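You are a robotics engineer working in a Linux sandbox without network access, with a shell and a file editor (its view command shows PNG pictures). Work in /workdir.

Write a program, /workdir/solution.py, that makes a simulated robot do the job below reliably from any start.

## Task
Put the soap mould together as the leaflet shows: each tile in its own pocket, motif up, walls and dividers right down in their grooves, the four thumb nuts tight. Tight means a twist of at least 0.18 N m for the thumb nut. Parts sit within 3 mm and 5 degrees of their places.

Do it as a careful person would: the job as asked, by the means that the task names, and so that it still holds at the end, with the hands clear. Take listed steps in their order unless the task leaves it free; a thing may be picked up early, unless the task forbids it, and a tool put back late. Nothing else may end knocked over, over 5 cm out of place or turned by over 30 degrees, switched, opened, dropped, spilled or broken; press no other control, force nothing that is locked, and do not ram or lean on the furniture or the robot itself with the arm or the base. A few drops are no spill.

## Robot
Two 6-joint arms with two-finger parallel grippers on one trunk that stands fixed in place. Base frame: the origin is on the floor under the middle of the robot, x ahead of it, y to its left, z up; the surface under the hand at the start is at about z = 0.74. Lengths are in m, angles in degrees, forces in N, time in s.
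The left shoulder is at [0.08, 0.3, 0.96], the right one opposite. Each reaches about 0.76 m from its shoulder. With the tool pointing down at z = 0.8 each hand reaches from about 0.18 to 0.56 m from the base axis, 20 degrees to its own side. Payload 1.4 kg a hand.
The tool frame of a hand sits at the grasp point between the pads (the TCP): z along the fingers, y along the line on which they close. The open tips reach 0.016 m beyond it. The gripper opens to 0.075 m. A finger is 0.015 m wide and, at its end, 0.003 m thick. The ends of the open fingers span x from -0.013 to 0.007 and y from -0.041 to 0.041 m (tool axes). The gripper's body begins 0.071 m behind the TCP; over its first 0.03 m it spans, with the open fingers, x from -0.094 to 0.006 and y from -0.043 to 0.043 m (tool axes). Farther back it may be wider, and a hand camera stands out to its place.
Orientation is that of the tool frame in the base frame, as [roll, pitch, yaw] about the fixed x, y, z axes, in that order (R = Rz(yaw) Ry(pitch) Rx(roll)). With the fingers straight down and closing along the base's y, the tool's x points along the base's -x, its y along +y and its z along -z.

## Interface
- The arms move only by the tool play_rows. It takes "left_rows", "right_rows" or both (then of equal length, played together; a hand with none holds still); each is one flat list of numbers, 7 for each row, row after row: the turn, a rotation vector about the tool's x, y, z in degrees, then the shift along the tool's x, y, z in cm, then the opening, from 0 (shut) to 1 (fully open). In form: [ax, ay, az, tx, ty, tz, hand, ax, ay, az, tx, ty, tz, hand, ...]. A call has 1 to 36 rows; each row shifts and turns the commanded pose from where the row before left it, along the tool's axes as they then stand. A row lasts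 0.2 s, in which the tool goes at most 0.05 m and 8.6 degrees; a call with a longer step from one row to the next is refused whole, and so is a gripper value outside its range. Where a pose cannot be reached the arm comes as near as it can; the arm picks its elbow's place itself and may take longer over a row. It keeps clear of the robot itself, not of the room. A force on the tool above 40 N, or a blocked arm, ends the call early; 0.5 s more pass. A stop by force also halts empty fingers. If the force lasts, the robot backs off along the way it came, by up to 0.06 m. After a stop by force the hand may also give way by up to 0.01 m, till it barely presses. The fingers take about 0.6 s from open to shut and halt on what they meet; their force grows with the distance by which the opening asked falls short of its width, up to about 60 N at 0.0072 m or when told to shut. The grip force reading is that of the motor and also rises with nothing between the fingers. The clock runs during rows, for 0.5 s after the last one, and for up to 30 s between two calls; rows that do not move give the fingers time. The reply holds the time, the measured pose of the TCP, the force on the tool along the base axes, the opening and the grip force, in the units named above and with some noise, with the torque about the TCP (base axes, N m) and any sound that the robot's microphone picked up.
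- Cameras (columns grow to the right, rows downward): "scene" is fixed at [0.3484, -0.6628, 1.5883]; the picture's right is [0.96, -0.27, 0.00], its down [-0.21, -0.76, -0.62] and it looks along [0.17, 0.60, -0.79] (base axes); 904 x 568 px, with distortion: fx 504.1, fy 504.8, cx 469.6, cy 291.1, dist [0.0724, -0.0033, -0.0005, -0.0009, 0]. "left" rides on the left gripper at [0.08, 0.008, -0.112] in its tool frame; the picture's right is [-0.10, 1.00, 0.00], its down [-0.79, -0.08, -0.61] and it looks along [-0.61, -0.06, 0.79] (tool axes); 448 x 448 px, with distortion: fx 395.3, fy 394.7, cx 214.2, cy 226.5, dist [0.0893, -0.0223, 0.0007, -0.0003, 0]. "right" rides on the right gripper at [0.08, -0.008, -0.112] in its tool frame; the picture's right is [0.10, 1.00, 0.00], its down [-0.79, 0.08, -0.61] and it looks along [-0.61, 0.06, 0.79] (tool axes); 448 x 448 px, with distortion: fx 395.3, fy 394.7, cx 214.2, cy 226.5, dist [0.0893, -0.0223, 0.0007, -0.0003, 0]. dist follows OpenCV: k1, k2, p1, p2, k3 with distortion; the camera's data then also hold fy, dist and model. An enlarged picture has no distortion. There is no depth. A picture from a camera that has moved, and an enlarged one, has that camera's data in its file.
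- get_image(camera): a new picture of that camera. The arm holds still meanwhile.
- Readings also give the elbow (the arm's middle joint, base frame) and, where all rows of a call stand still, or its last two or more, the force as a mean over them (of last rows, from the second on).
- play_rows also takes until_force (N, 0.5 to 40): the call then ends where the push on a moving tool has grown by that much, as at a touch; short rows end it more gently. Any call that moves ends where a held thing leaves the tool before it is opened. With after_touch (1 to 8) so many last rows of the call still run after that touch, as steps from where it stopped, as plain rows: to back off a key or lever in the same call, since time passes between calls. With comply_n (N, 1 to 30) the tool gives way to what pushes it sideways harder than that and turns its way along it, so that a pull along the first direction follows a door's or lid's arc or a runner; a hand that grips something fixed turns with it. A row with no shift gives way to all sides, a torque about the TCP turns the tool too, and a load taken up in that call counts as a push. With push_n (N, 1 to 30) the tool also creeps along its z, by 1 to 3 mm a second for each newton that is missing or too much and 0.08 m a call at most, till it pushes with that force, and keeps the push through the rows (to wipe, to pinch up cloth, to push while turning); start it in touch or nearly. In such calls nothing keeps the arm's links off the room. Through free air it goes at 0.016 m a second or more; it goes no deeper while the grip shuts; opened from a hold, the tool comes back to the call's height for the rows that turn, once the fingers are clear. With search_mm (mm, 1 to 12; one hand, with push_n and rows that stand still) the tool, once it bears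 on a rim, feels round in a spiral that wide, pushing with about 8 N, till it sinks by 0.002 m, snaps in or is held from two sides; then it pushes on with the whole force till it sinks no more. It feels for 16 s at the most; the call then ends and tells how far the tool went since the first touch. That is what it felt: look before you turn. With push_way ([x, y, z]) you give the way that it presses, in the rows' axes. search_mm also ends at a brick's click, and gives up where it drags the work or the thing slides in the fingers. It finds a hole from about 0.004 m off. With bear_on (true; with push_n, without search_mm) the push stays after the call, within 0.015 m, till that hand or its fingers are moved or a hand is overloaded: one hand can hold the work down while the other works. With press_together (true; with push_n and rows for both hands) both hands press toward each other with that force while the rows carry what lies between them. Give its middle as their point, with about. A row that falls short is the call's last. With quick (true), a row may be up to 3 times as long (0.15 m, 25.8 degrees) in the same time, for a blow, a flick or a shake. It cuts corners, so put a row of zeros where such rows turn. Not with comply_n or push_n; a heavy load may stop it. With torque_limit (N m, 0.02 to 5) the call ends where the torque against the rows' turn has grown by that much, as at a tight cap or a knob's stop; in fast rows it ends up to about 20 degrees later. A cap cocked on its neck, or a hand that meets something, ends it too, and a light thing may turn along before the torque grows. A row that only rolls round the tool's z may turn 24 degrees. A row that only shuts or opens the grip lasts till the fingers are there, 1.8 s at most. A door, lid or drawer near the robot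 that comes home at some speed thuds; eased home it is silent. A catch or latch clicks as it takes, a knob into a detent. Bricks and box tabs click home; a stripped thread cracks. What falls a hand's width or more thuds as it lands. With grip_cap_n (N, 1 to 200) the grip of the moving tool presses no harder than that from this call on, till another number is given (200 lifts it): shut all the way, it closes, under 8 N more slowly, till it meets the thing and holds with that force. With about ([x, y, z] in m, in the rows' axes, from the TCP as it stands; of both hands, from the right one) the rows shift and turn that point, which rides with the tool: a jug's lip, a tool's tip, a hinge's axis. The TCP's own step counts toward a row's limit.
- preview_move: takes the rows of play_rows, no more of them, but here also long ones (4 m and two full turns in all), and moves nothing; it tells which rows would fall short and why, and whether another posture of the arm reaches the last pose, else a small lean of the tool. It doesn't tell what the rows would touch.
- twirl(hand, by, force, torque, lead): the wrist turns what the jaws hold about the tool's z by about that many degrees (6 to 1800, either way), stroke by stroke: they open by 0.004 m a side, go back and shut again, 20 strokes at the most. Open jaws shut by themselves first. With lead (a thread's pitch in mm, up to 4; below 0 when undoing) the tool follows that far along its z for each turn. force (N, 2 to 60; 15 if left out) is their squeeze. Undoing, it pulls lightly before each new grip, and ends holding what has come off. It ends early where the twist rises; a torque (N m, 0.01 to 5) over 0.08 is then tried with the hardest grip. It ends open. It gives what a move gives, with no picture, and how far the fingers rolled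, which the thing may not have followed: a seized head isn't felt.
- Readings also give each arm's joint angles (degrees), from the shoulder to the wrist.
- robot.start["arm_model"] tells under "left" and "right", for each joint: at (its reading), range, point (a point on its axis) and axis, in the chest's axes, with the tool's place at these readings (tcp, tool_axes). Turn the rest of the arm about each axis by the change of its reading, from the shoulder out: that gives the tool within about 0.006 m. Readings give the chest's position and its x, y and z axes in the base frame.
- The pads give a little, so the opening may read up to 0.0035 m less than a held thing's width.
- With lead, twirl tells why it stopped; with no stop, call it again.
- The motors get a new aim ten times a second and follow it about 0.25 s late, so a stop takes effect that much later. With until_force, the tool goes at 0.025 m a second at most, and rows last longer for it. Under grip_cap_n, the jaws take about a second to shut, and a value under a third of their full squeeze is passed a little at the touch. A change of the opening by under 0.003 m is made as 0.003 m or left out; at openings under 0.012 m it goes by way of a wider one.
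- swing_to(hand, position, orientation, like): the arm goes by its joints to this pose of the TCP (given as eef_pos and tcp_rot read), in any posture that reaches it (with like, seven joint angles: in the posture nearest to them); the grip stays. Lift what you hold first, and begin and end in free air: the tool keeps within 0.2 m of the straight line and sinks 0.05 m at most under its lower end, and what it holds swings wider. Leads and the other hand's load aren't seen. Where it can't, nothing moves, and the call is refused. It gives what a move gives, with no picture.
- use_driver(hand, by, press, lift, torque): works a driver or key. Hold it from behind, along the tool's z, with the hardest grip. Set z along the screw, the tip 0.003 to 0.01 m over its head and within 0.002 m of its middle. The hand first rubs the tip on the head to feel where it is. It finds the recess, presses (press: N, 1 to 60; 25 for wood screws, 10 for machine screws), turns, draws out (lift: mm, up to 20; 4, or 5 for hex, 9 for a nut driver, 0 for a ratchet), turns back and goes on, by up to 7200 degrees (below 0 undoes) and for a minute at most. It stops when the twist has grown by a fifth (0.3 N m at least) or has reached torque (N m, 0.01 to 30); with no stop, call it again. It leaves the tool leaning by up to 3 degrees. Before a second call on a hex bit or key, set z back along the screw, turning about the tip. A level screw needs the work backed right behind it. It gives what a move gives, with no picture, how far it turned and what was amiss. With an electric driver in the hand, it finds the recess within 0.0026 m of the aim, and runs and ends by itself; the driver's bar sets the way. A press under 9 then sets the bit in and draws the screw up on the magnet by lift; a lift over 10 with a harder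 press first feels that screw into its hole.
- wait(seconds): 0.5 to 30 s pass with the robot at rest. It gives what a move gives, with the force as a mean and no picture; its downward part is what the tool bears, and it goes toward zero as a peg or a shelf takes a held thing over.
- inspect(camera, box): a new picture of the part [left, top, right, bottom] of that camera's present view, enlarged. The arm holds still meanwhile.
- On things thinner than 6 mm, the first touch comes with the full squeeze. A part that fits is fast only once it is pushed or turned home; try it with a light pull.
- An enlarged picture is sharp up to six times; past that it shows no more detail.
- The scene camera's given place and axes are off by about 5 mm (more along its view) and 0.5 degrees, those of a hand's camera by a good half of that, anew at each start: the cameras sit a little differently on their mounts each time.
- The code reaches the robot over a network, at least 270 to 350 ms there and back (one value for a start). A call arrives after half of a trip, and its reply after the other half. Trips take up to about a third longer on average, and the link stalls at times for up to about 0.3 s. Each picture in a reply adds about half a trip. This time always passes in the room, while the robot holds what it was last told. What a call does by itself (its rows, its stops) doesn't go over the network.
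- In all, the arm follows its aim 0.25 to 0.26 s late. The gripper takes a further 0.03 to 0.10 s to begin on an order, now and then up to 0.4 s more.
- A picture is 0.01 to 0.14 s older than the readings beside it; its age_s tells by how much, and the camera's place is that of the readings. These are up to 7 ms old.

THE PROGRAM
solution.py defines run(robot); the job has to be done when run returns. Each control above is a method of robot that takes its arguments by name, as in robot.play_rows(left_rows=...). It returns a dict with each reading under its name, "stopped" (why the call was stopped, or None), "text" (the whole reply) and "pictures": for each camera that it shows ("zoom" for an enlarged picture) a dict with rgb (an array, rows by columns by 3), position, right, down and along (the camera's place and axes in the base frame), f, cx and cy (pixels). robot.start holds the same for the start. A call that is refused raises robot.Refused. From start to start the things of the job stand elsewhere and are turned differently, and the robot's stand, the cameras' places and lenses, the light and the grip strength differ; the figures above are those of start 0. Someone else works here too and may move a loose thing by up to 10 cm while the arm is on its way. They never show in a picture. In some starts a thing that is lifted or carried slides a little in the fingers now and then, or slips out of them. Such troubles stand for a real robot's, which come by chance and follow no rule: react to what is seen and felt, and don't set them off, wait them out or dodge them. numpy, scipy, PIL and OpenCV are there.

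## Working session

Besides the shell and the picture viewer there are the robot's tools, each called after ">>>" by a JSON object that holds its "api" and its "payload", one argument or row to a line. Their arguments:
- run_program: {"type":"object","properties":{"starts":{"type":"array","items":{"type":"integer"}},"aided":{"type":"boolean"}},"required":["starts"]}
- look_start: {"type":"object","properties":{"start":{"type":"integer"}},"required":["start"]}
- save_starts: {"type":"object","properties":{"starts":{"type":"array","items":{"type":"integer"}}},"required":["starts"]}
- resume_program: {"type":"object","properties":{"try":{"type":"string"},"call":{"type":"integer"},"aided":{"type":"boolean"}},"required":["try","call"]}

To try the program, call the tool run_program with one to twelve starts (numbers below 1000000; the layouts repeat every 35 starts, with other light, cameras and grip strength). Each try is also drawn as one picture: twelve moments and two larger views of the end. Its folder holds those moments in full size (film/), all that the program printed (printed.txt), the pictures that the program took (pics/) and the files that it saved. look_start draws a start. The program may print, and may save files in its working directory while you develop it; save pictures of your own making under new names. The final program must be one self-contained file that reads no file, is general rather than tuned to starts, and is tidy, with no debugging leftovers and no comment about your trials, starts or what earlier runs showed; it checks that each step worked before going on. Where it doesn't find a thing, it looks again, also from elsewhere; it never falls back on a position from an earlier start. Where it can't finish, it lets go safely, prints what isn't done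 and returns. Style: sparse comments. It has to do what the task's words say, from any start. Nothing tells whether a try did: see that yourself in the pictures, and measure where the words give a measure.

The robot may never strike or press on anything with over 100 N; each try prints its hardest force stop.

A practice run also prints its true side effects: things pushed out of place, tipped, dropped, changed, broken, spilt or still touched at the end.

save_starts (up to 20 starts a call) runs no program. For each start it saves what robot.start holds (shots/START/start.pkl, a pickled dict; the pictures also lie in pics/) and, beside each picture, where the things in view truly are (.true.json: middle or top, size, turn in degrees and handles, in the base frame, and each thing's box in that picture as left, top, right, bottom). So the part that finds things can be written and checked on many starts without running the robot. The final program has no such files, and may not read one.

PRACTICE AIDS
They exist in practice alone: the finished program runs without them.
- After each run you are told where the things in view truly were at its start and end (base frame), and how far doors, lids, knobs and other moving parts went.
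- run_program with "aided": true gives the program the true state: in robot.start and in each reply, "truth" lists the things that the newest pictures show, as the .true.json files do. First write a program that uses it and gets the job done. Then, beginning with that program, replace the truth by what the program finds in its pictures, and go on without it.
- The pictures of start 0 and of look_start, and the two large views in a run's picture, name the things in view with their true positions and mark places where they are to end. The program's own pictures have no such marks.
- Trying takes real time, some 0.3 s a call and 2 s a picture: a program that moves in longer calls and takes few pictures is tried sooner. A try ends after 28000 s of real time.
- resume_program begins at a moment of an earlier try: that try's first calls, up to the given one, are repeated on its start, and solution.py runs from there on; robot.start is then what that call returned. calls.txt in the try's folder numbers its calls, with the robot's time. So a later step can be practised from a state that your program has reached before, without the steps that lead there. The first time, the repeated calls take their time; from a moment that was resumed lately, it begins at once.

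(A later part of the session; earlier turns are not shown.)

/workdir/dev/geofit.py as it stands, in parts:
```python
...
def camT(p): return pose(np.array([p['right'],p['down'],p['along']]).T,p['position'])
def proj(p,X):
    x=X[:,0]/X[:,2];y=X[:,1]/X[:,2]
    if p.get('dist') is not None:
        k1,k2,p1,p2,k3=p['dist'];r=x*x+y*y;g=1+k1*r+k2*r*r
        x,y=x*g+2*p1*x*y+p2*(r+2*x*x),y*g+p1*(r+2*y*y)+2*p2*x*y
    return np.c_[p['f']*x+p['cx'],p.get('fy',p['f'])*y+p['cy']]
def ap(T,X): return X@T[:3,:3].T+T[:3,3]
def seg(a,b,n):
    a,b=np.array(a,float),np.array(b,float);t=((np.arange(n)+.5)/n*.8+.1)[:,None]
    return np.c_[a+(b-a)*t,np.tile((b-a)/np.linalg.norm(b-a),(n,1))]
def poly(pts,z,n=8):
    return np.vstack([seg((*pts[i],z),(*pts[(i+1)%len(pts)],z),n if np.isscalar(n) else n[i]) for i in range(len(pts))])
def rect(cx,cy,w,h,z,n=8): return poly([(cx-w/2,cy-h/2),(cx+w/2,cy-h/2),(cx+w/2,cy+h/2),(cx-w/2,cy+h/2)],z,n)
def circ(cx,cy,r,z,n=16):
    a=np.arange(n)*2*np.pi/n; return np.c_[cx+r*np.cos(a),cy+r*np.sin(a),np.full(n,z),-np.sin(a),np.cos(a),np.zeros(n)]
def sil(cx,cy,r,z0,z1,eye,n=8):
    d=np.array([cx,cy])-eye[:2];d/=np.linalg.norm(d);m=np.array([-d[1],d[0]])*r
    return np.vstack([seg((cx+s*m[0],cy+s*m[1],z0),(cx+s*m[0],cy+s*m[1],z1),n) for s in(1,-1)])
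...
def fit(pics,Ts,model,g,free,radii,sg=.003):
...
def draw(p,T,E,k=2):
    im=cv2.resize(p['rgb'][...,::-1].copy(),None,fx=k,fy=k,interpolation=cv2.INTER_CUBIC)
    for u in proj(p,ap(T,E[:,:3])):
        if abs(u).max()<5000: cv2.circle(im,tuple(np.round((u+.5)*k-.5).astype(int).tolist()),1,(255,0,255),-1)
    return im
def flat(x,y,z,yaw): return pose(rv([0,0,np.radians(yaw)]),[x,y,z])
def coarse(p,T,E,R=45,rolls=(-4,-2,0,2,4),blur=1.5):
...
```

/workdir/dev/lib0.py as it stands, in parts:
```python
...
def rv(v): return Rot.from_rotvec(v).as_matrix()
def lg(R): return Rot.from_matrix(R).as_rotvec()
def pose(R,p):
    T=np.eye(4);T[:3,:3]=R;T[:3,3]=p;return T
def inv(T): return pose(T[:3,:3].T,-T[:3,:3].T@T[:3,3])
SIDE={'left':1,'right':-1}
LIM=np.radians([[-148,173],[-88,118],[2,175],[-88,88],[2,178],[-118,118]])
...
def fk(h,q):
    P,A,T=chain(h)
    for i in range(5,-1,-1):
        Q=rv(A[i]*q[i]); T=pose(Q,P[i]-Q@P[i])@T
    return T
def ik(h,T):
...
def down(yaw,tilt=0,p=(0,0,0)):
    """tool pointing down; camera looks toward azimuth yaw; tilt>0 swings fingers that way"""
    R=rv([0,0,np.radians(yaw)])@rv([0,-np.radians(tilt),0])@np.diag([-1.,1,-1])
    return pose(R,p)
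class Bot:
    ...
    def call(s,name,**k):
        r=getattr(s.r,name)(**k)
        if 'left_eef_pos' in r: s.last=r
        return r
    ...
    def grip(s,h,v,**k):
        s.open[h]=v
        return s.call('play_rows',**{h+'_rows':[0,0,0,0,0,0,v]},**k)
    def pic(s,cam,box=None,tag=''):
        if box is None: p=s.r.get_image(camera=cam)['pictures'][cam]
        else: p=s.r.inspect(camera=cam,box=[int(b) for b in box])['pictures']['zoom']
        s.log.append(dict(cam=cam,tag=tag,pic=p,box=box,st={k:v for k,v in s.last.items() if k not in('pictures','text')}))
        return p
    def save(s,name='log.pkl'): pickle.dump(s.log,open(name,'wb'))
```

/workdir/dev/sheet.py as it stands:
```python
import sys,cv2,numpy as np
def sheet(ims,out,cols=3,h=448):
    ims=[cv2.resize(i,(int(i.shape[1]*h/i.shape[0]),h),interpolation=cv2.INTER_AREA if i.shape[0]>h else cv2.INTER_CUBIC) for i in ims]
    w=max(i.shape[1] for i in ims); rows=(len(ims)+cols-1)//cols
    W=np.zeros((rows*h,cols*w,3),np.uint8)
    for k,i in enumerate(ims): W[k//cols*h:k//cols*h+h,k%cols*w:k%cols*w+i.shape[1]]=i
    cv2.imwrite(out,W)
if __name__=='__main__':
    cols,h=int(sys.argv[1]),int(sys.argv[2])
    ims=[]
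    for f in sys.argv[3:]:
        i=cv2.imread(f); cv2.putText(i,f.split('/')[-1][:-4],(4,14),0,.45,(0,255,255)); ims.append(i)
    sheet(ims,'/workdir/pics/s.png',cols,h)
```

View /workdir/pics/s.png

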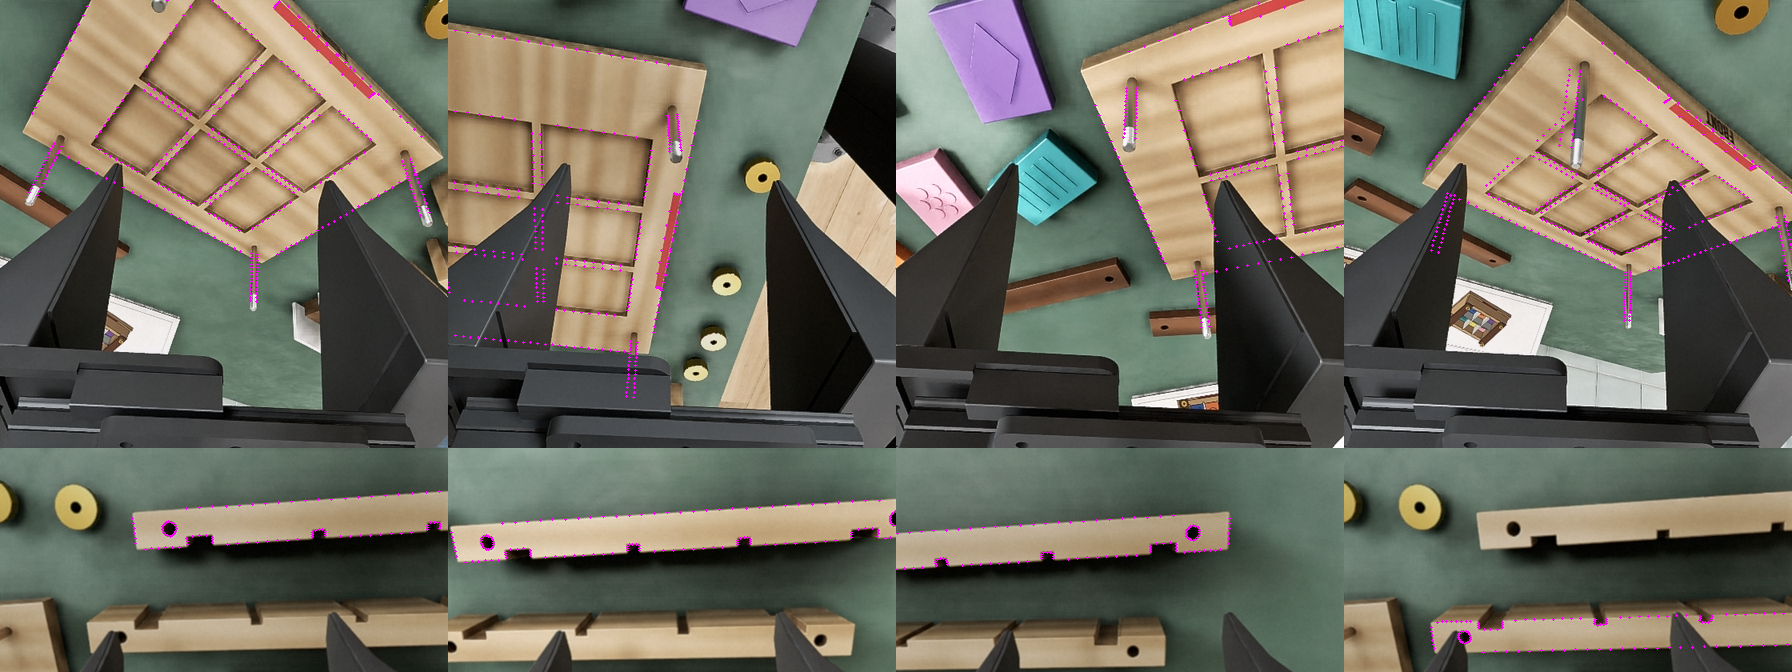

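```bash
cd /workdir/dev; cat > g3.py <<'EOF'
from geofit import *
from sheet import sheet
L=pickle.load(open('/workdir/runs/006_start0/log.pkl','rb'))
cams=dict(zip((0,2,4,6,8,10,12,22),pickle.load(open('cams.pkl','rb'))))
B=flat(.473,.01,.74,-91)
def base(g,eye):
    h=.018
    E=[rect(0,0,.26,.2,h,24)]
    for i in(-1,0,1):
        for j in(-.5,.5):
            E.append(rect(i*.057,j*.077,.0516,.0716,h))
            x,y=i*.057,j*.077
            for s in(1,-1):
                if s*(x+s*.0258-eye[0])>.05: E.append(seg((x+s*.0258,y-.03,h-g['pd']),(x+s*.0258,y+.03,h-g['pd']),5))
                if s*(y+s*.0358-eye[1])>.05: E.append(seg((x-.02,y+s*.0358,h-g['pd']),(x+.02,y+s*.0358,h-g['pd']),5))
    for s in(1,-1):
        if s*eye[0]>.17: E.append(seg((s*.13,-.1,h-g['h']),(s*.13,.1,h-g['h']),20))
        if s*eye[1]>.14: E.append(seg((-.13,s*.1,h-g['h']),(.13,s*.1,h-g['h']),20))
    for i in(-1,1):
        for j in(-1,1): E.append(sil(i*.104,j*.0835,g['sr'],h,.088,eye,14))
    return np.vstack(E)
I=(2,4,8,10,22);P=[L[i]['pic'] for i in I]
g=dict(h=.018,pd=.004,sr=.003)
Ts=fit(P,[inv(cams[i])@B for i in I],base,g,list(g),[3,3,2,2])
cams.update({i:B@inv(T) for i,T in zip(I,Ts)})
def rectify(p,C,F,w,h,k):
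    xs,ys=np.meshgrid(np.arange(-w/2,w/2,1/k),np.arange(h/2,-h/2,-1/k))
    u=proj(p,ap(inv(C)@F,np.c_[xs.ravel(),ys.ravel(),0*xs.ravel()])).astype(np.float32).reshape(*xs.shape,2)
    return cv2.remap(p['rgb'][...,::-1].copy(),u[...,0],u[...,1],cv2.INTER_CUBIC)
def facing(C,c):
    n=C[:3,3]-c;n[2]=0;n/=np.linalg.norm(n);return pose(np.array([np.cross([0,0,1],n),[0,0,1],n]).T,c)
C=cams[22]
ims=[]
for i,c in((24,ap(B,np.array([[-.104,.0835,.083]]))[0]),(25,ap(B,np.array([[.104,.0835,.083]]))[0])):
    ims.append(rectify(L[i]['pic'],C,facing(C,c),.03,.03,12000))
# bar
def bar(g,eye): return np.vstack([rect(0,0,.196,.034,.01,[30,8,30,8]),circ(g['hx'],0,g['hr'],.01),circ(-g['hx'],0,g['hr'],.01)])
g=dict(hx=.0835,hr=.0035);p=L[22]['pic']
T=coarse(p,inv(C)@flat(.672,-.072,.738,79),bar(g,0),8,(0,)); fit([p],[T],bar,g,list(g),[4,3,2,2])
def ew(g,eye):
    y=.006;return poly([(-.0785,-y),(.0785,-y),(.0785,y),(g['w']/2,y),(g['w']/2,y-g['d']),(-g['w']/2,y-g['d']),(-g['w']/2,y),(-.0785,y)],.05,[30,5,12,3,3,3,12,5])
g=dict(w=.0062,d=.004);p=L[23]['pic']
Ts=[coarse(p,inv(C)@W,ew(g,0),8,(0,)) for W in(flat(.45,.329,.738,86),flat(.494,.348,.738,-97))]; fit([p,p],Ts,ew,g,list(g),[4,3,2,2])
def ld(g,eye):
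    y=-.0025;w,d=g['w']/2,g['d'];c=g['c']
    pts=[(-.086,0),(-.086,.05),(-c-w,.05),(-c-w,.05-d),(-c+w,.05-d),(-c+w,.05),(c-w,.05),(c-w,.05-d),(c+w,.05-d),(c+w,.05),(.086,.05),(.086,0)]
    E=[seg((a[0],y,a[1]),(b[0],y,b[1]),8) for a,b in zip(pts,pts[1:])]
    return np.vstack(E+[seg((-.086,-y,.05),(.086,-y,.05),30)])
g=dict(w=.0062,d=.025,c=.0285);p=L[20]['pic']
T=coarse(p,inv(camT(p))@flat(.553,.325,.746,-95),ld(g,0),28,(-3,-1.5,0,1.5,3)); T,=fit([p],[T],ld,g,[],[4,3]);fit([p],[T],ld,g,list(g),[3,2,2])
ims.append(cv2.resize(draw(p,T,ld(g,0),2)[130:490,60:840],(780,360)))
ims.append(cv2.resize(L[28]['pic']['rgb'][300:571,330:601,::-1],(360,360)))
a=np.hstack([i[:360] for i in ims])
F=flat(.592,.322,.738+.02,-95)
b=np.hstack([rectify(L[27]['pic'],C,F,.2,.16,2500)[:400],rectify(L[27]['pic'],C,flat(.592,.322,.738+.025,-95)@pose(np.array([[0,0,1],[1,0,0],[0,1,0.]]),[.055,0,0]),.14,.08,5000)[:400]])
W=np.zeros((760,max(a.shape[1],b.shape[1]),3),np.uint8);W[:360,:a.shape[1]]=a;W[360:,:b.shape[1]]=b
cv2.imwrite('/workdir/pics/s.png',W)
EOF
python3 g3.py
```

```text
med res 0.13305953845584648 1292 {'h': 16.69, 'pd': 4.29, 'sr': 2.83}
med res 0.06010996040434083 68 {'hx': 83.59, 'hr': 4.12}
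med res 0.15976006741600218 127 {'w': 6.27, 'd': 3.94}
med res 0.19383783252086023 107 {'w': 6.2, 'd': 25.0, 'c': 28.5}
med res 0.18710879316361304 110 {'w': 6.57, 'd': 24.76, 'c': 28.54}
```

View /workdir/pics/s.png

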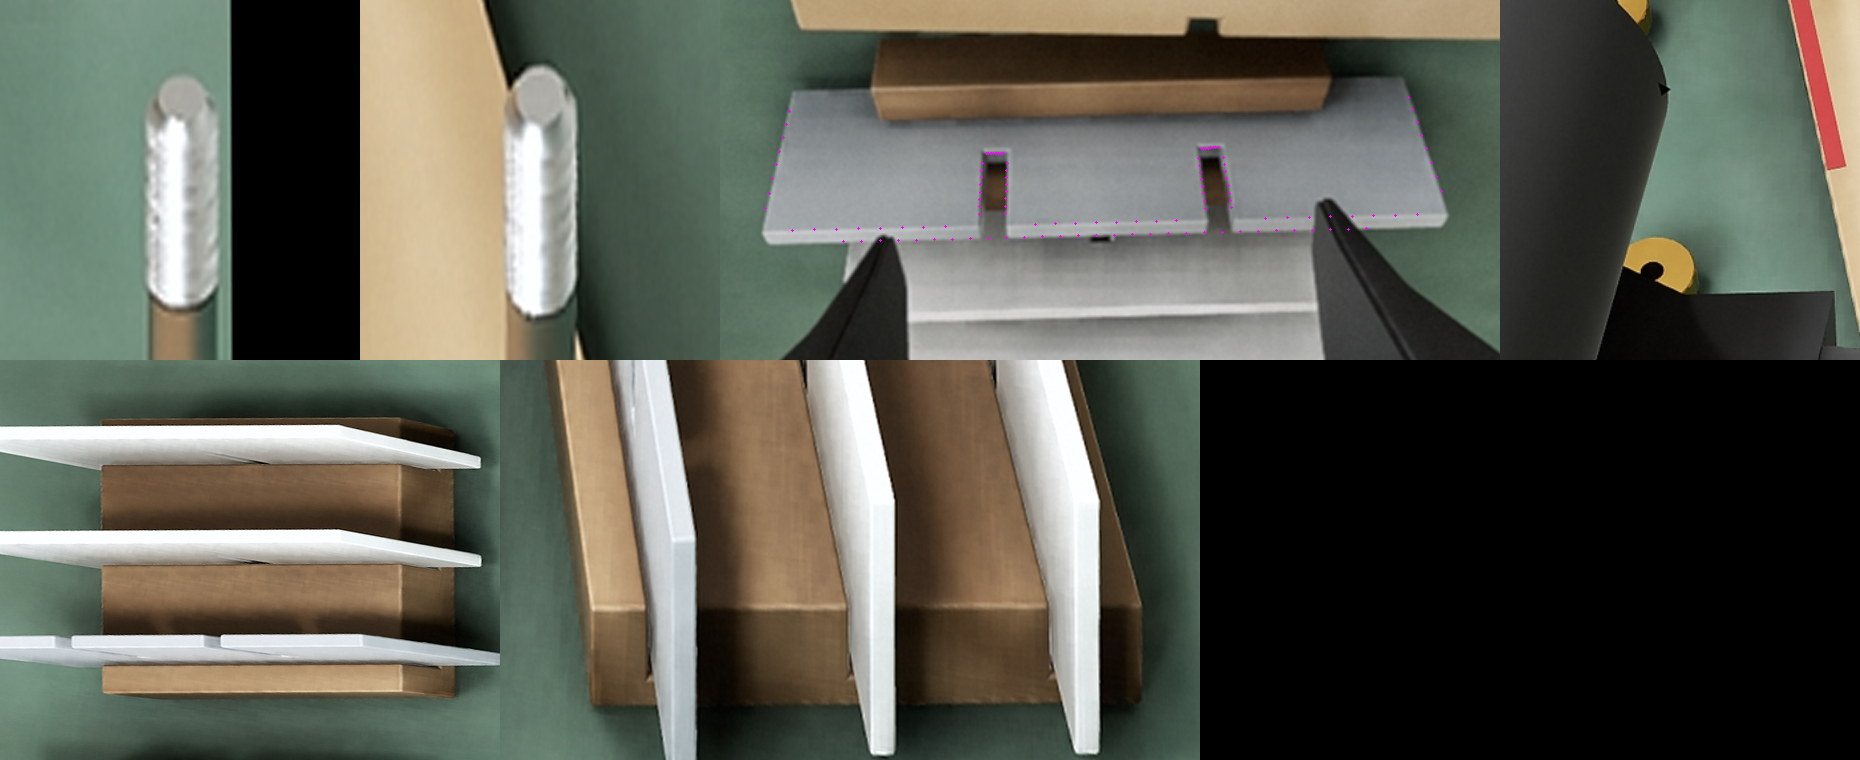

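```bash
cd /workdir
cat > dev/e3.py <<'EOF'
def ok(h,B,m=.06):
    q=ik(h,B); return q is not None and (q>LIM[:,0]+m).all() and (q<LIM[:,1]-m).all() and q[2]>.5
def jgo(b,h,B):
    q0,q1=b.q(h),ik(h,B); A=b.T(h); rows=[]
    n=1
    while True:
        Ts=[fk(h,q0+(q1-q0)*i/n) for i in range(n+1)]
        if all(np.linalg.norm((inv(a)@c)[:3,3])<.04 and np.linalg.norm(lg((inv(a)@c)[:3,:3]))<.14 for a,c in zip(Ts,Ts[1:])): break
        n+=1
    for a,c in zip(Ts,Ts[1:]):
        D=inv(a)@c; rows+=[*np.degrees(lg(D[:3,:3])),*(D[:3,3]*100),b.open[h]]
    rows=[float(x) for x in rows]
    for j in range(0,len(rows),252):
        r=b.call('play_rows',**{h+'_rows':rows[j:j+252]})
        if r['stopped']: print('STOP',r['stopped'])
def run(robot):
    b=Bot(robot); rng=np.random.default_rng(1)
    base=[t for t in robot.start['truth'] if t['name']=='mould base'][0]; c=np.array(base['centre'])
    print(base)
    park={h:down(s*40,0,(.26,s*.5,.98)) for h,s in SIDE.items()}
    for h in SIDE: jgo(b,h,park[h])
    for h,s in SIDE.items():
        k=0
        while k<22:
            B=down(rng.uniform(-140,140),rng.uniform(-20,35)); B[:3,:3]=B[:3,:3]@rv([rng.uniform(-.3,.3),0,0])
            cam=np.array([.08,.008*s,-.112]); al=np.array([-.61,-.06*s,.79])+np.array([.79,.08*s,.61])*.2; al/=np.linalg.norm(al)
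            B[:3,3]=np.r_[c[:2]+rng.uniform(-.04,.04,2),.756]-B[:3,:3]@(cam+al*rng.uniform(.24,.42))
            if not ok(h,B) or B[2,3]<.89 or B[0,3]<.24 or (B@[.1,0,-.1,1])[2]<.93 or (B[:3,:3]@al)[2]>-.6: continue
            jgo(b,h,B); b.pic(h,None,'base'); k+=1
        jgo(b,h,down(-s*25,10,(c[0]-.08,c[1]+s*.05,.9)))
        for o in (1,.66,.33,0):
            b.grip(h,o); b.call('play_rows',**{h+'_rows':[0,0,0,0,0,0,o]*2}); b.pic(h,[0,0,448,448],'fingers'); b.pic(h,[100,110,340,350],'tips')
        b.grip(h,1)
        jgo(b,h,park[h])
    # the right camera looks at the left hand
    jgo(b,'right',down(80,35,(.36,-.12,1.0)))
    for yaw in (0,-90,-140):
        B=down(yaw,0,(.34,.22,.9))
        if ok('left',B):
            jgo(b,'left',B); b.pic('right',[0,0,448,448],'hand')
            p=robot.start['pictures']['scene']; X=np.array([p['right'],p['down'],p['along']])@(np.array([.34,.22,.98])-p['position'])
            u=p['f']*X[:2]/X[2]+[p['cx'],p['cy']]
            b.pic('scene',[max(0,u[0]-90),max(0,u[1]-70),u[0]+90,u[1]+70],'hand')
    b.save()
EOF
cat dev/lib0.py dev/e3.py > solution.py
```

```text
(no output)
```

>>> {"api": "run_program", "payload": {
  "starts": [0,11],
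  "aided": true
}}

```text
start 0: the program ran to its end; ended at 192 s after 135 calls; force stops 0; side effects: none; picture: runs/007_start0/film.png
truly, at the start (base frame, m): mould base middle [0.473, 0.01, 0.786], turned -91.0 degrees; pink motif tile middle [0.427, -0.271, 0.747], turned -91.0 degrees; yellow motif tile middle [0.348, -0.412, 0.747], turned 116.0 degrees; teal motif tile middle [0.441, -0.185, 0.747], turned 20.0 degrees; purple motif tile middle [0.351, -0.167, 0.747], turned -99.0 degrees; orange motif tile middle [0.467, -0.384, 0.747], turned -172.0 degrees; blue motif tile middle [0.33, -0.288, 0.747], turned -3.0 degrees; long wall middle [0.342, 0.332, 0.765], turned -92.0 degrees; end wall middle [0.45, 0.329, 0.765], turned 86.0 degrees; cross divider middle [0.592, 0.322, 0.771], turned -95.0 degrees; clamp bar middle [0.564, -0.263, 0.745], turned -89.0 degrees; long wall middle [0.399, 0.298, 0.765], turned 87.0 degrees; end wall middle [0.494, 0.348, 0.765], turned -97.0 degrees; cross divider middle [0.632, 0.319, 0.771], turned -95.0 degrees; clamp bar middle [0.672, -0.072, 0.745], turned 79.0 degrees; long divider middle [0.553, 0.325, 0.771], turned -95.0 degrees
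truly, at the end (base frame, m): mould base middle [0.473, 0.01, 0.786], turned -91.0 degrees; pink motif tile middle [0.427, -0.271, 0.747], turned -91.0 degrees; yellow motif tile middle [0.348, -0.412, 0.747], turned 116.0 degrees; teal motif tile middle [0.441, -0.185, 0.747], turned 20.0 degrees; purple motif tile middle [0.351, -0.167, 0.747], turned -99.0 degrees; orange motif tile middle [0.467, -0.384, 0.747], turned -172.0 degrees; blue motif tile middle [0.33, -0.288, 0.747], turned -3.0 degrees; long wall middle [0.342, 0.332, 0.765], turned -92.0 degrees; end wall middle [0.45, 0.329, 0.765], turned 86.0 degrees; cross divider middle [0.592, 0.322, 0.771], turned -95.0 degrees; clamp bar middle [0.564, -0.263, 0.745], turned -89.0 degrees; long wall middle [0.399, 0.298, 0.765], turned 87.0 degrees; end wall middle [0.494, 0.348, 0.765], turned -97.0 degrees; cross divider middle [0.632, 0.319, 0.771], turned -95.0 degrees; clamp bar middle [0.672, -0.072, 0.745], turned 79.0 degrees; long divider middle [0.553, 0.325, 0.771], turned -95.0 degrees
{'name': 'mould base', 'centre': [0.473, 0.01, 0.786], 'size': [0.26, 0.2, 0.091], 'yaw': -91.0, 'tilt': 0, 'foot_top_z': [0.74, 0.831]}

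start 11: the program ran to its end; ended at 219 s after 135 calls; force stops 0; side effects: none; picture: runs/007_start11/film.png
truly, at the start (base frame, m): mould base middle [0.481, -0.047, 0.786], turned -87.0 degrees; pink motif tile middle [0.557, -0.346, 0.747], turned -104.0 degrees; yellow motif tile middle [0.343, -0.429, 0.747], turned 25.0 degrees; teal motif tile middle [0.459, -0.271, 0.747], turned -116.0 degrees; purple motif tile middle [0.36, -0.237, 0.747], turned -81.0 degrees; orange motif tile middle [0.531, -0.445, 0.747], turned -179.0 degrees; blue motif tile middle [0.342, -0.315, 0.747], turned -97.0 degrees; long wall middle [0.317, 0.304, 0.765], turned -88.0 degrees; end wall middle [0.441, 0.307, 0.765], turned 89.0 degrees; cross divider middle [0.615, 0.222, 0.771], turned -64.0 degrees; clamp bar middle [0.68, -0.391, 0.745], turned 108.0 degrees; long wall middle [0.393, 0.258, 0.765], turned 93.0 degrees; end wall middle [0.494, 0.236, 0.765], turned -104.0 degrees; cross divider middle [0.65, 0.239, 0.771], turned -64.0 degrees; clamp bar middle [0.686, -0.042, 0.745], turned -79.0 degrees; long divider middle [0.579, 0.204, 0.771], turned -64.0 degrees
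truly, at the end (base frame, m): mould base middle [0.481, -0.047, 0.786], turned -87.0 degrees; pink motif tile middle [0.557, -0.346, 0.747], turned -104.0 degrees; teal motif tile middle [0.459, -0.271, 0.747], turned -116.0 degrees; purple motif tile middle [0.36, -0.237, 0.747], turned -81.0 degrees; orange motif tile middle [0.531, -0.445, 0.747], turned -179.0 degrees; long wall middle [0.317, 0.304, 0.765], turned -88.0 degrees; end wall middle [0.441, 0.307, 0.765], turned 89.0 degrees; cross divider middle [0.615, 0.222, 0.771], turned -64.0 degrees; clamp bar middle [0.68, -0.391, 0.745], turned 108.0 degrees; long wall middle [0.393, 0.258, 0.765], turned 93.0 degrees; end wall middle [0.494, 0.236, 0.765], turned -104.0 degrees; cross divider middle [0.65, 0.239, 0.771], turned -64.0 degrees; clamp bar middle [0.686, -0.042, 0.745], turned -79.0 degrees; long divider middle [0.579, 0.204, 0.771], turned -64.0 degrees; thumb nut middle [0.327, 0.086, 0.747], turned 29.0 degrees; thumb nut middle [0.33, 0.022, 0.747], turned -167.0 degrees
{'name': 'mould base', 'centre': [0.481, -0.047, 0.786], 'size': [0.26, 0.2, 0.091], 'yaw': -87.0, 'tilt': 0, 'foot_top_z': [0.74, 0.831]}
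```

```bash
cd /workdir/dev; python3 - <<'EOF'
import pickle,cv2,numpy as np
from sheet import sheet
L=pickle.load(open('../runs/007_start0/log.pkl','rb'))
print(len(L),[(i,l['tag'],l['cam']) for i,l in enumerate(L) if l['tag']!='base'])
ims=[]
for i,l in enumerate(L):
    if l['tag']=='hand':
        im=l['pic']['rgb'][...,::-1].copy()
        if im.shape[1]>500: im=im[:,166:737]
        im=(255*(im/255.)**.6).astype(np.uint8)
        ims.append(im)
sheet(ims,'/workdir/pics/s.png',3,448)
EOF
```

```text
64 [(22, 'fingers', 'left'), (23, 'tips', 'left'), (24, 'fingers', 'left'), (25, 'tips', 'left'), (26, 'fingers', 'left'), (27, 'tips', 'left'), (28, 'fingers', 'left'), (29, 'tips', 'left'), (52, 'fingers', 'right'), (53, 'tips', 'right'), (54, 'fingers', 'right'), (55, 'tips', 'right'), (56, 'fingers', 'right'), (57, 'tips', 'right'), (58, 'fingers', 'right'), (59, 'tips', 'right'), (60, 'hand', 'right'), (61, 'hand', 'scene'), (62, 'hand', 'right'), (63, 'hand', 'scene')]
```

View /workdir/pics/s.png

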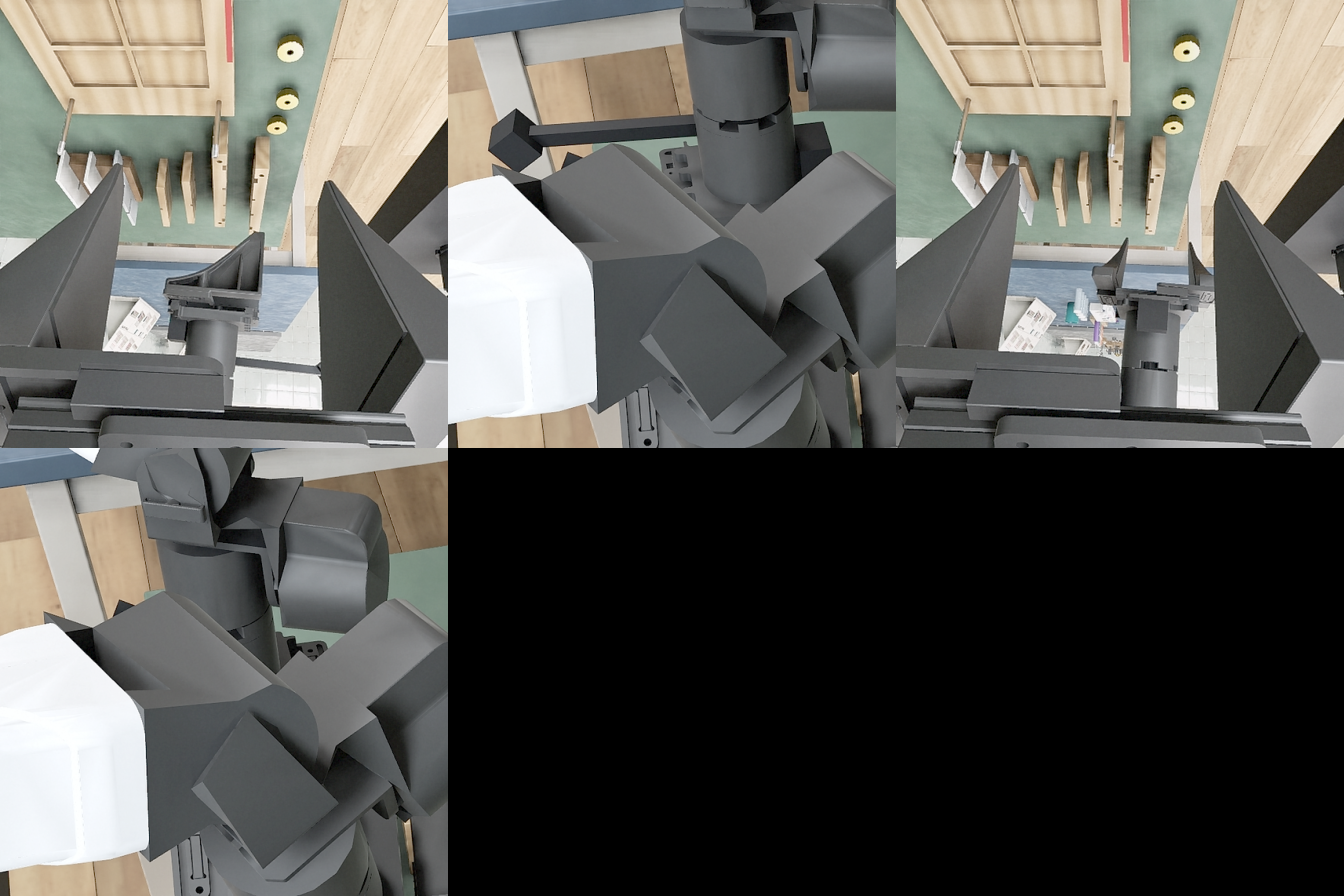

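```bash
cd /workdir/dev; python3 - <<'EOF'
import pickle,cv2,numpy as np
from sheet import sheet
L=pickle.load(open('../runs/007_start0/log.pkl','rb'))
ims=[]
for i in (52,54,56,58,53,55,57,59):
    im=L[i]['pic']['rgb'][...,::-1].copy(); print(L[i]['st']['right_opening'],end=' ')
    ims.append((255*(im/255.)**.6).astype(np.uint8))
sheet(ims,'/workdir/pics/s.png',4,448)
EOF
```

```text
0.0751 0.0499 0.0249 0.0 0.0751 0.0499 0.0249 0.0 
```

View /workdir/pics/s.png

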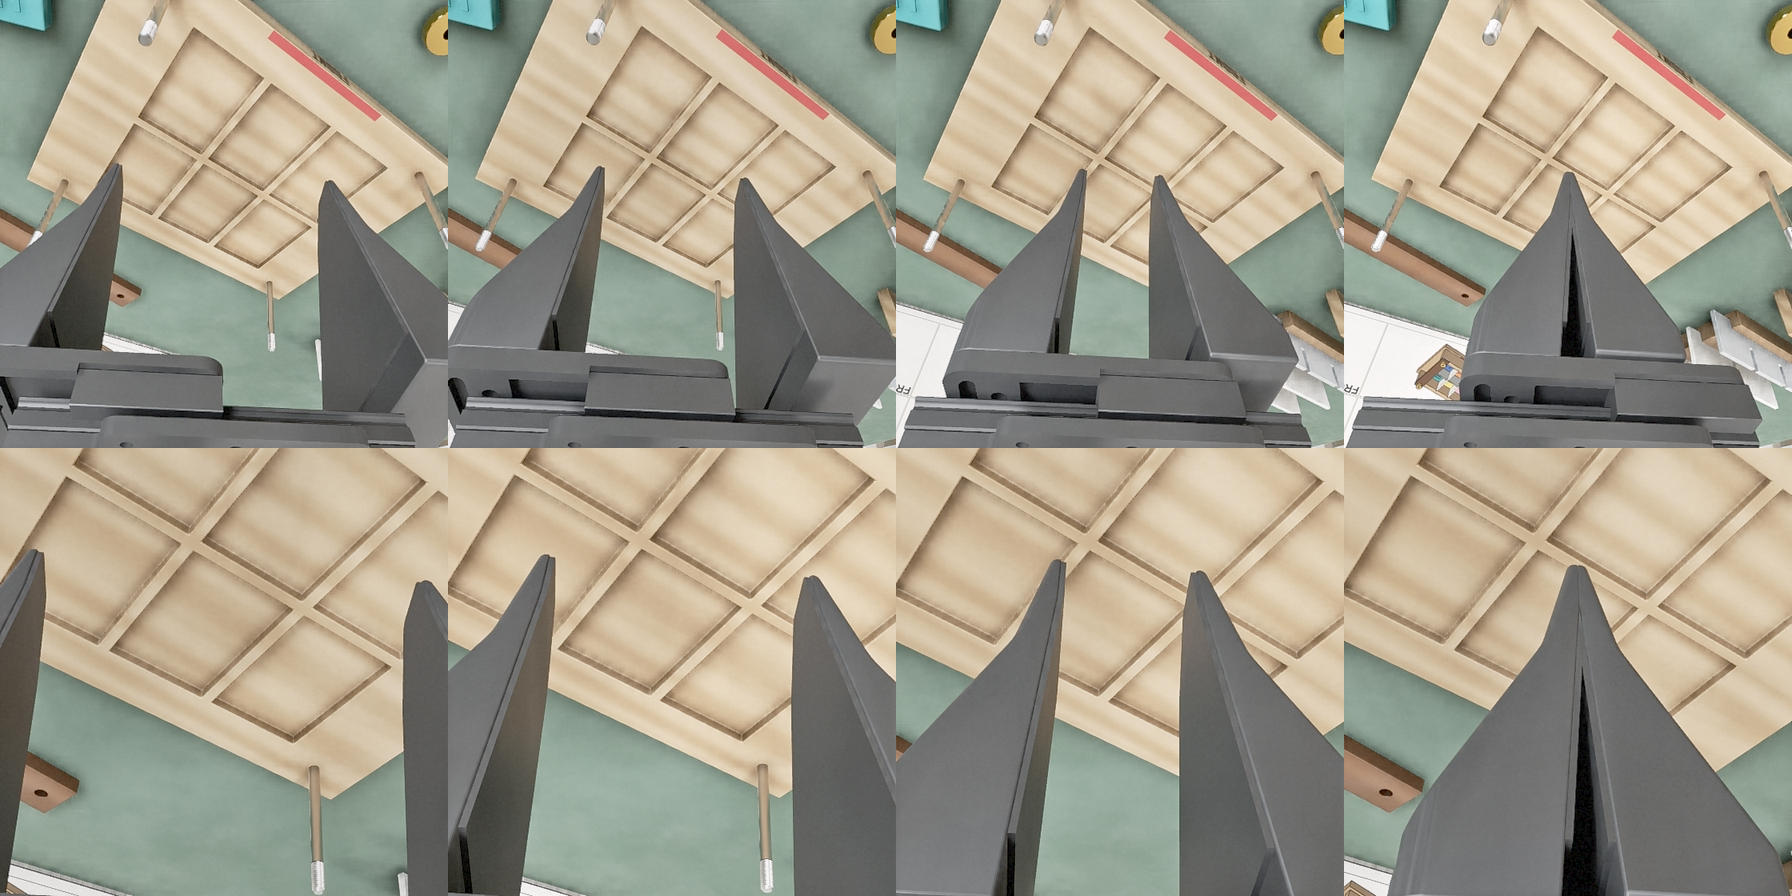

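```bash
cd /workdir; python3 - <<'EOF'
s=open('dev/e3.py').read()
open('dev/lib0.py','a').write(s[:s.index('def run')])
EOF
cat > dev/e4.py <<'EOF'
def run(robot):
    b=Bot(robot)
    jgo(b,'right',down(80,45,(.36,-.06,.96)))
    for yaw,o in ((0,1),(0,0),(-100,0),(-100,1),(85,1)):
        B=down(yaw,0,(.36,.25,.87))
        if not ok('left',B): print('no',yaw); continue
        jgo(b,'left',B); b.grip('left',o); b.call('play_rows',left_rows=[0,0,0,0,0,0,o]*2)
        p=b.pic('right',[0,0,448,448],'hand')
        for off,w in (([-.02,0,-.06],110),([0,0,-.005],38)):
            X=np.array([p['right'],p['down'],p['along']])@((b.T('left')@np.r_[off,1])[:3]-p['position'])
            u=395*X[:2]/X[2]+[214,226]
            b.pic('right',[u[0]-w,u[1]-w,u[0]+w,u[1]+w],'hand')
    b.save()
EOF
cat dev/lib0.py dev/e4.py > solution.py
```

```text
(no output)
```

>>> {"api": "run_program", "payload": {
  "starts": [0]
}}

```text
start 0: the program ran to its end; ended at 35 s after 31 calls; force stops 0; side effects: none; picture: runs/008_start0/film.png
truly, at the start (base frame, m): mould base middle [0.473, 0.01, 0.786], turned -91.0 degrees; pink motif tile middle [0.427, -0.271, 0.747], turned -91.0 degrees; yellow motif tile middle [0.348, -0.412, 0.747], turned 116.0 degrees; teal motif tile middle [0.441, -0.185, 0.747], turned 20.0 degrees; purple motif tile middle [0.351, -0.167, 0.747], turned -99.0 degrees; orange motif tile middle [0.467, -0.384, 0.747], turned -172.0 degrees; blue motif tile middle [0.33, -0.288, 0.747], turned -3.0 degrees; long wall middle [0.342, 0.332, 0.765], turned -92.0 degrees; end wall middle [0.45, 0.329, 0.765], turned 86.0 degrees; cross divider middle [0.592, 0.322, 0.771], turned -95.0 degrees; clamp bar middle [0.564,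 -0.263, 0.745], turned -89.0 degrees; long wall middle [0.399, 0.298, 0.765], turned 87.0 degrees; end wall middle [0.494, 0.348, 0.765], turned -97.0 degrees; cross divider middle [0.632, 0.319, 0.771], turned -95.0 degrees; clamp bar middle [0.672, -0.072, 0.745], turned 79.0 degrees; long divider middle [0.553, 0.325, 0.771], turned -95.0 degrees
truly, at the end (base frame, m): mould base middle [0.473, 0.01, 0.786], turned -91.0 degrees; pink motif tile middle [0.427, -0.271, 0.747], turned -91.0 degrees; yellow motif tile middle [0.348, -0.412, 0.747], turned 116.0 degrees; teal motif tile middle [0.441, -0.185, 0.747], turned 20.0 degrees; purple motif tile middle [0.351, -0.167, 0.747], turned -99.0 degrees; orange motif tile middle [0.467, -0.384, 0.747], turned -172.0 degrees; blue motif tile middle [0.33, -0.288, 0.747], turned -3.0 degrees; long wall middle [0.342, 0.332, 0.765], turned -92.0 degrees; end wall middle [0.45, 0.329, 0.765], turned 86.0 degrees; cross divider middle [0.592, 0.322, 0.771], turned -95.0 degrees; clamp bar middle [0.564, -0.263, 0.745], turned -89.0 degrees; long wall middle [0.399, 0.298, 0.765], turned 87.0 degrees; end wall middle [0.494, 0.348, 0.765], turned -97.0 degrees; cross divider middle [0.632, 0.319, 0.771], turned -95.0 degrees; clamp bar middle [0.672, -0.072, 0.745], turned 79.0 degrees; long divider middle [0.553, 0.325, 0.771], turned -95.0 degrees
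```

```bash
cd /workdir/dev; python3 - <<'EOF'
from geofit import *
from sheet import sheet
import glob
L=pickle.load(open(sorted(glob.glob('../runs/*_start0/log.pkl'))[-1],'rb'))
ims=[]
for i,l in enumerate(L):
    if i%3==0: continue
    im=l['pic']['rgb'][...,::-1].copy()
    ims.append((255*(im/255.)**.6).astype(np.uint8))
sheet(ims[0::2]+ims[1::2],'/workdir/pics/s.png',len(ims)//2,360)
EOF
```

```text
(no output)
```

View /workdir/pics/s.png

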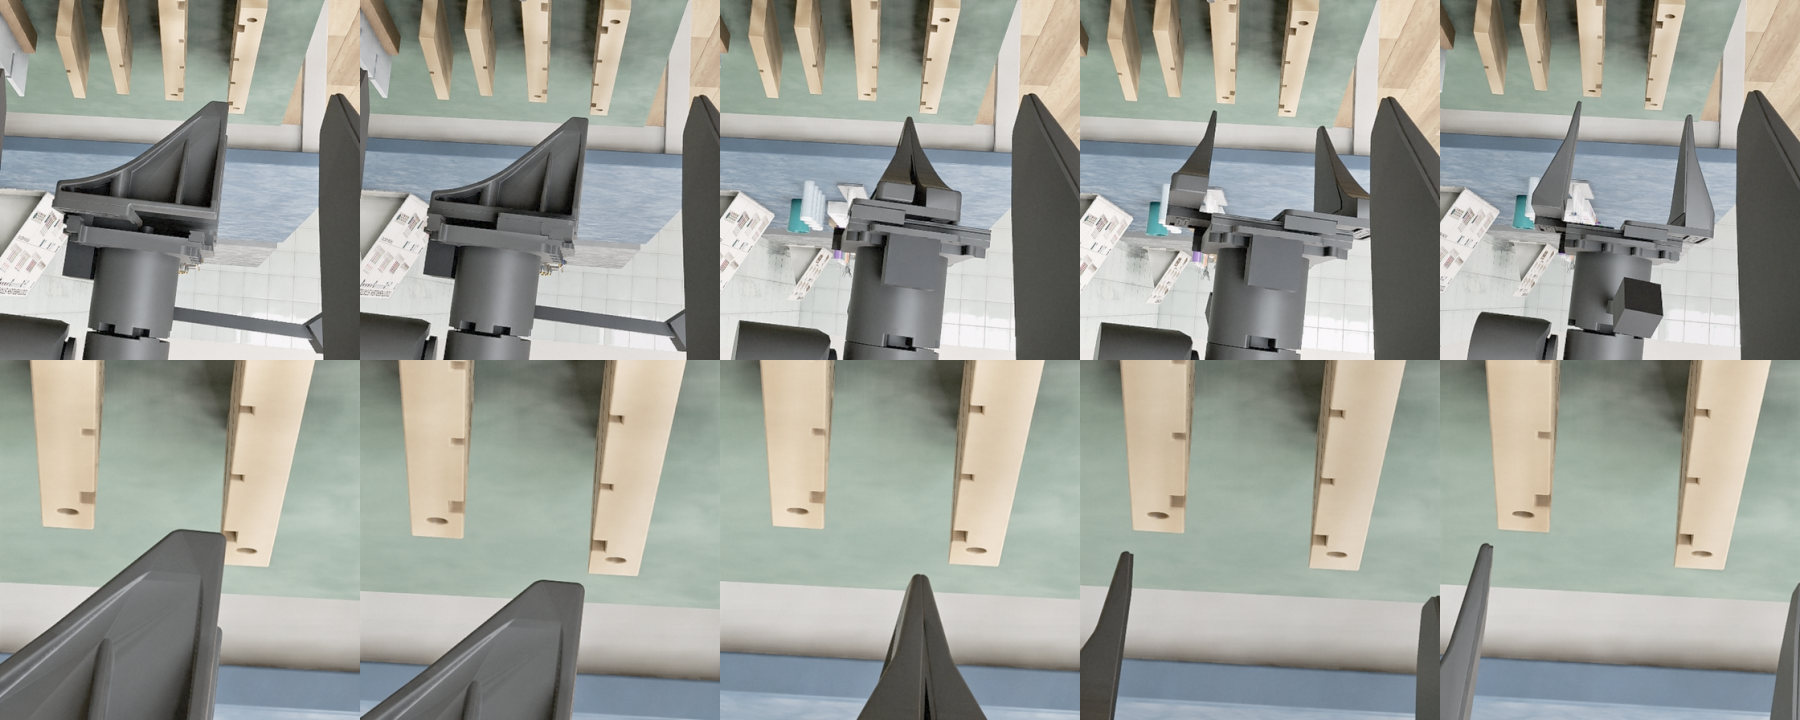

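```bash
cd /workdir/dev; cat >> geofit.py <<'EOF'
def rectify(p,C,F,x0,x1,y0,y1,k):
    xs,ys=np.meshgrid(np.arange(x0,x1,1/k),np.arange(y1,y0,-1/k))
    u=proj(p,ap(inv(C)@F,np.c_[xs.ravel(),ys.ravel(),0*xs.ravel()])).astype(np.float32).reshape(*xs.shape,2)
    return cv2.remap(p['rgb'][...,::-1].copy(),u[...,0],u[...,1],cv2.INTER_CUBIC)
def toolT(st,h): return pose(Rot.from_euler('xyz',st[h+'_tcp_rot'],degrees=True).as_matrix(),st[h+'_eef_pos'])
EOF
python3 - <<'EOF'
from geofit import *
L=pickle.load(open('../runs/008_start0/log.pkl','rb'))
out=[]
def grid(im,x0,y1,k,step):
    im=(255*(im/255.)**.6).astype(np.uint8)
    for v in np.arange(-.2,.2,step):
        x=int(round((v-x0)*k));y=int(round((y1-v)*k))
        for yy in range(0,im.shape[0],4): 
            if 0<=x<im.shape[1]: im[yy,x]=(0,0,255) if abs(v)<1e-6 else (0,255,255)
        if 0<=y<im.shape[0]: im[y,::4]=(0,0,255) if abs(v)<1e-6 else (0,255,255)
    return im
def aligned(l,px,X):
    # turn the camera so that tool point X falls on pixel px
    p=l['pic'];C=camT(p);T=toolT(l['st'],'left')
    a=np.array([(px[0]-p['cx'])/p['f'],(px[1]-p['cy'])/p['f'],1]);a/=np.linalg.norm(a)
    b=ap(inv(C)@T,np.array([X]))[0];b/=np.linalg.norm(b)
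    C[:3,:3]=C[:3,:3]@rv(np.cross(a,b));return C,T
s=448/360
C,T=aligned(L[5],((584-360)*s,(582-360)*s),[.006,0,.016])
F=T@pose(np.array([[1,0,0],[0,0,-1],[0,1,0.]]),[0,0,0])
out.append(grid(rectify(L[4]['pic'],C,F,-.11,.1,-.15,.03,2700),-.11,.03,2700,.02))
out.append(grid(rectify(L[5]['pic'],C,F,-.035,.015,-.025,.02,10800),-.035,.02,10800,.005))
C,T=aligned(L[8],((920-720)*s,(574-360)*s),[0,0,.016])
F=T@pose(np.array([[0,0,1],[1,0,0],[0,1,0.]]),[0,0,0])
out.append(grid(rectify(L[7]['pic'],C,F,-.06,.06,-.15,.03,2700),-.06,.03,2700,.02))
out.append(grid(rectify(L[8]['pic'],C,F,-.02,.02,-.025,.02,10800),-.02,.02,10800,.005))
cv2.imwrite('/workdir/pics/s.png',np.hstack([o[:485] for o in out]))
EOF
```

```text
(no output)
```

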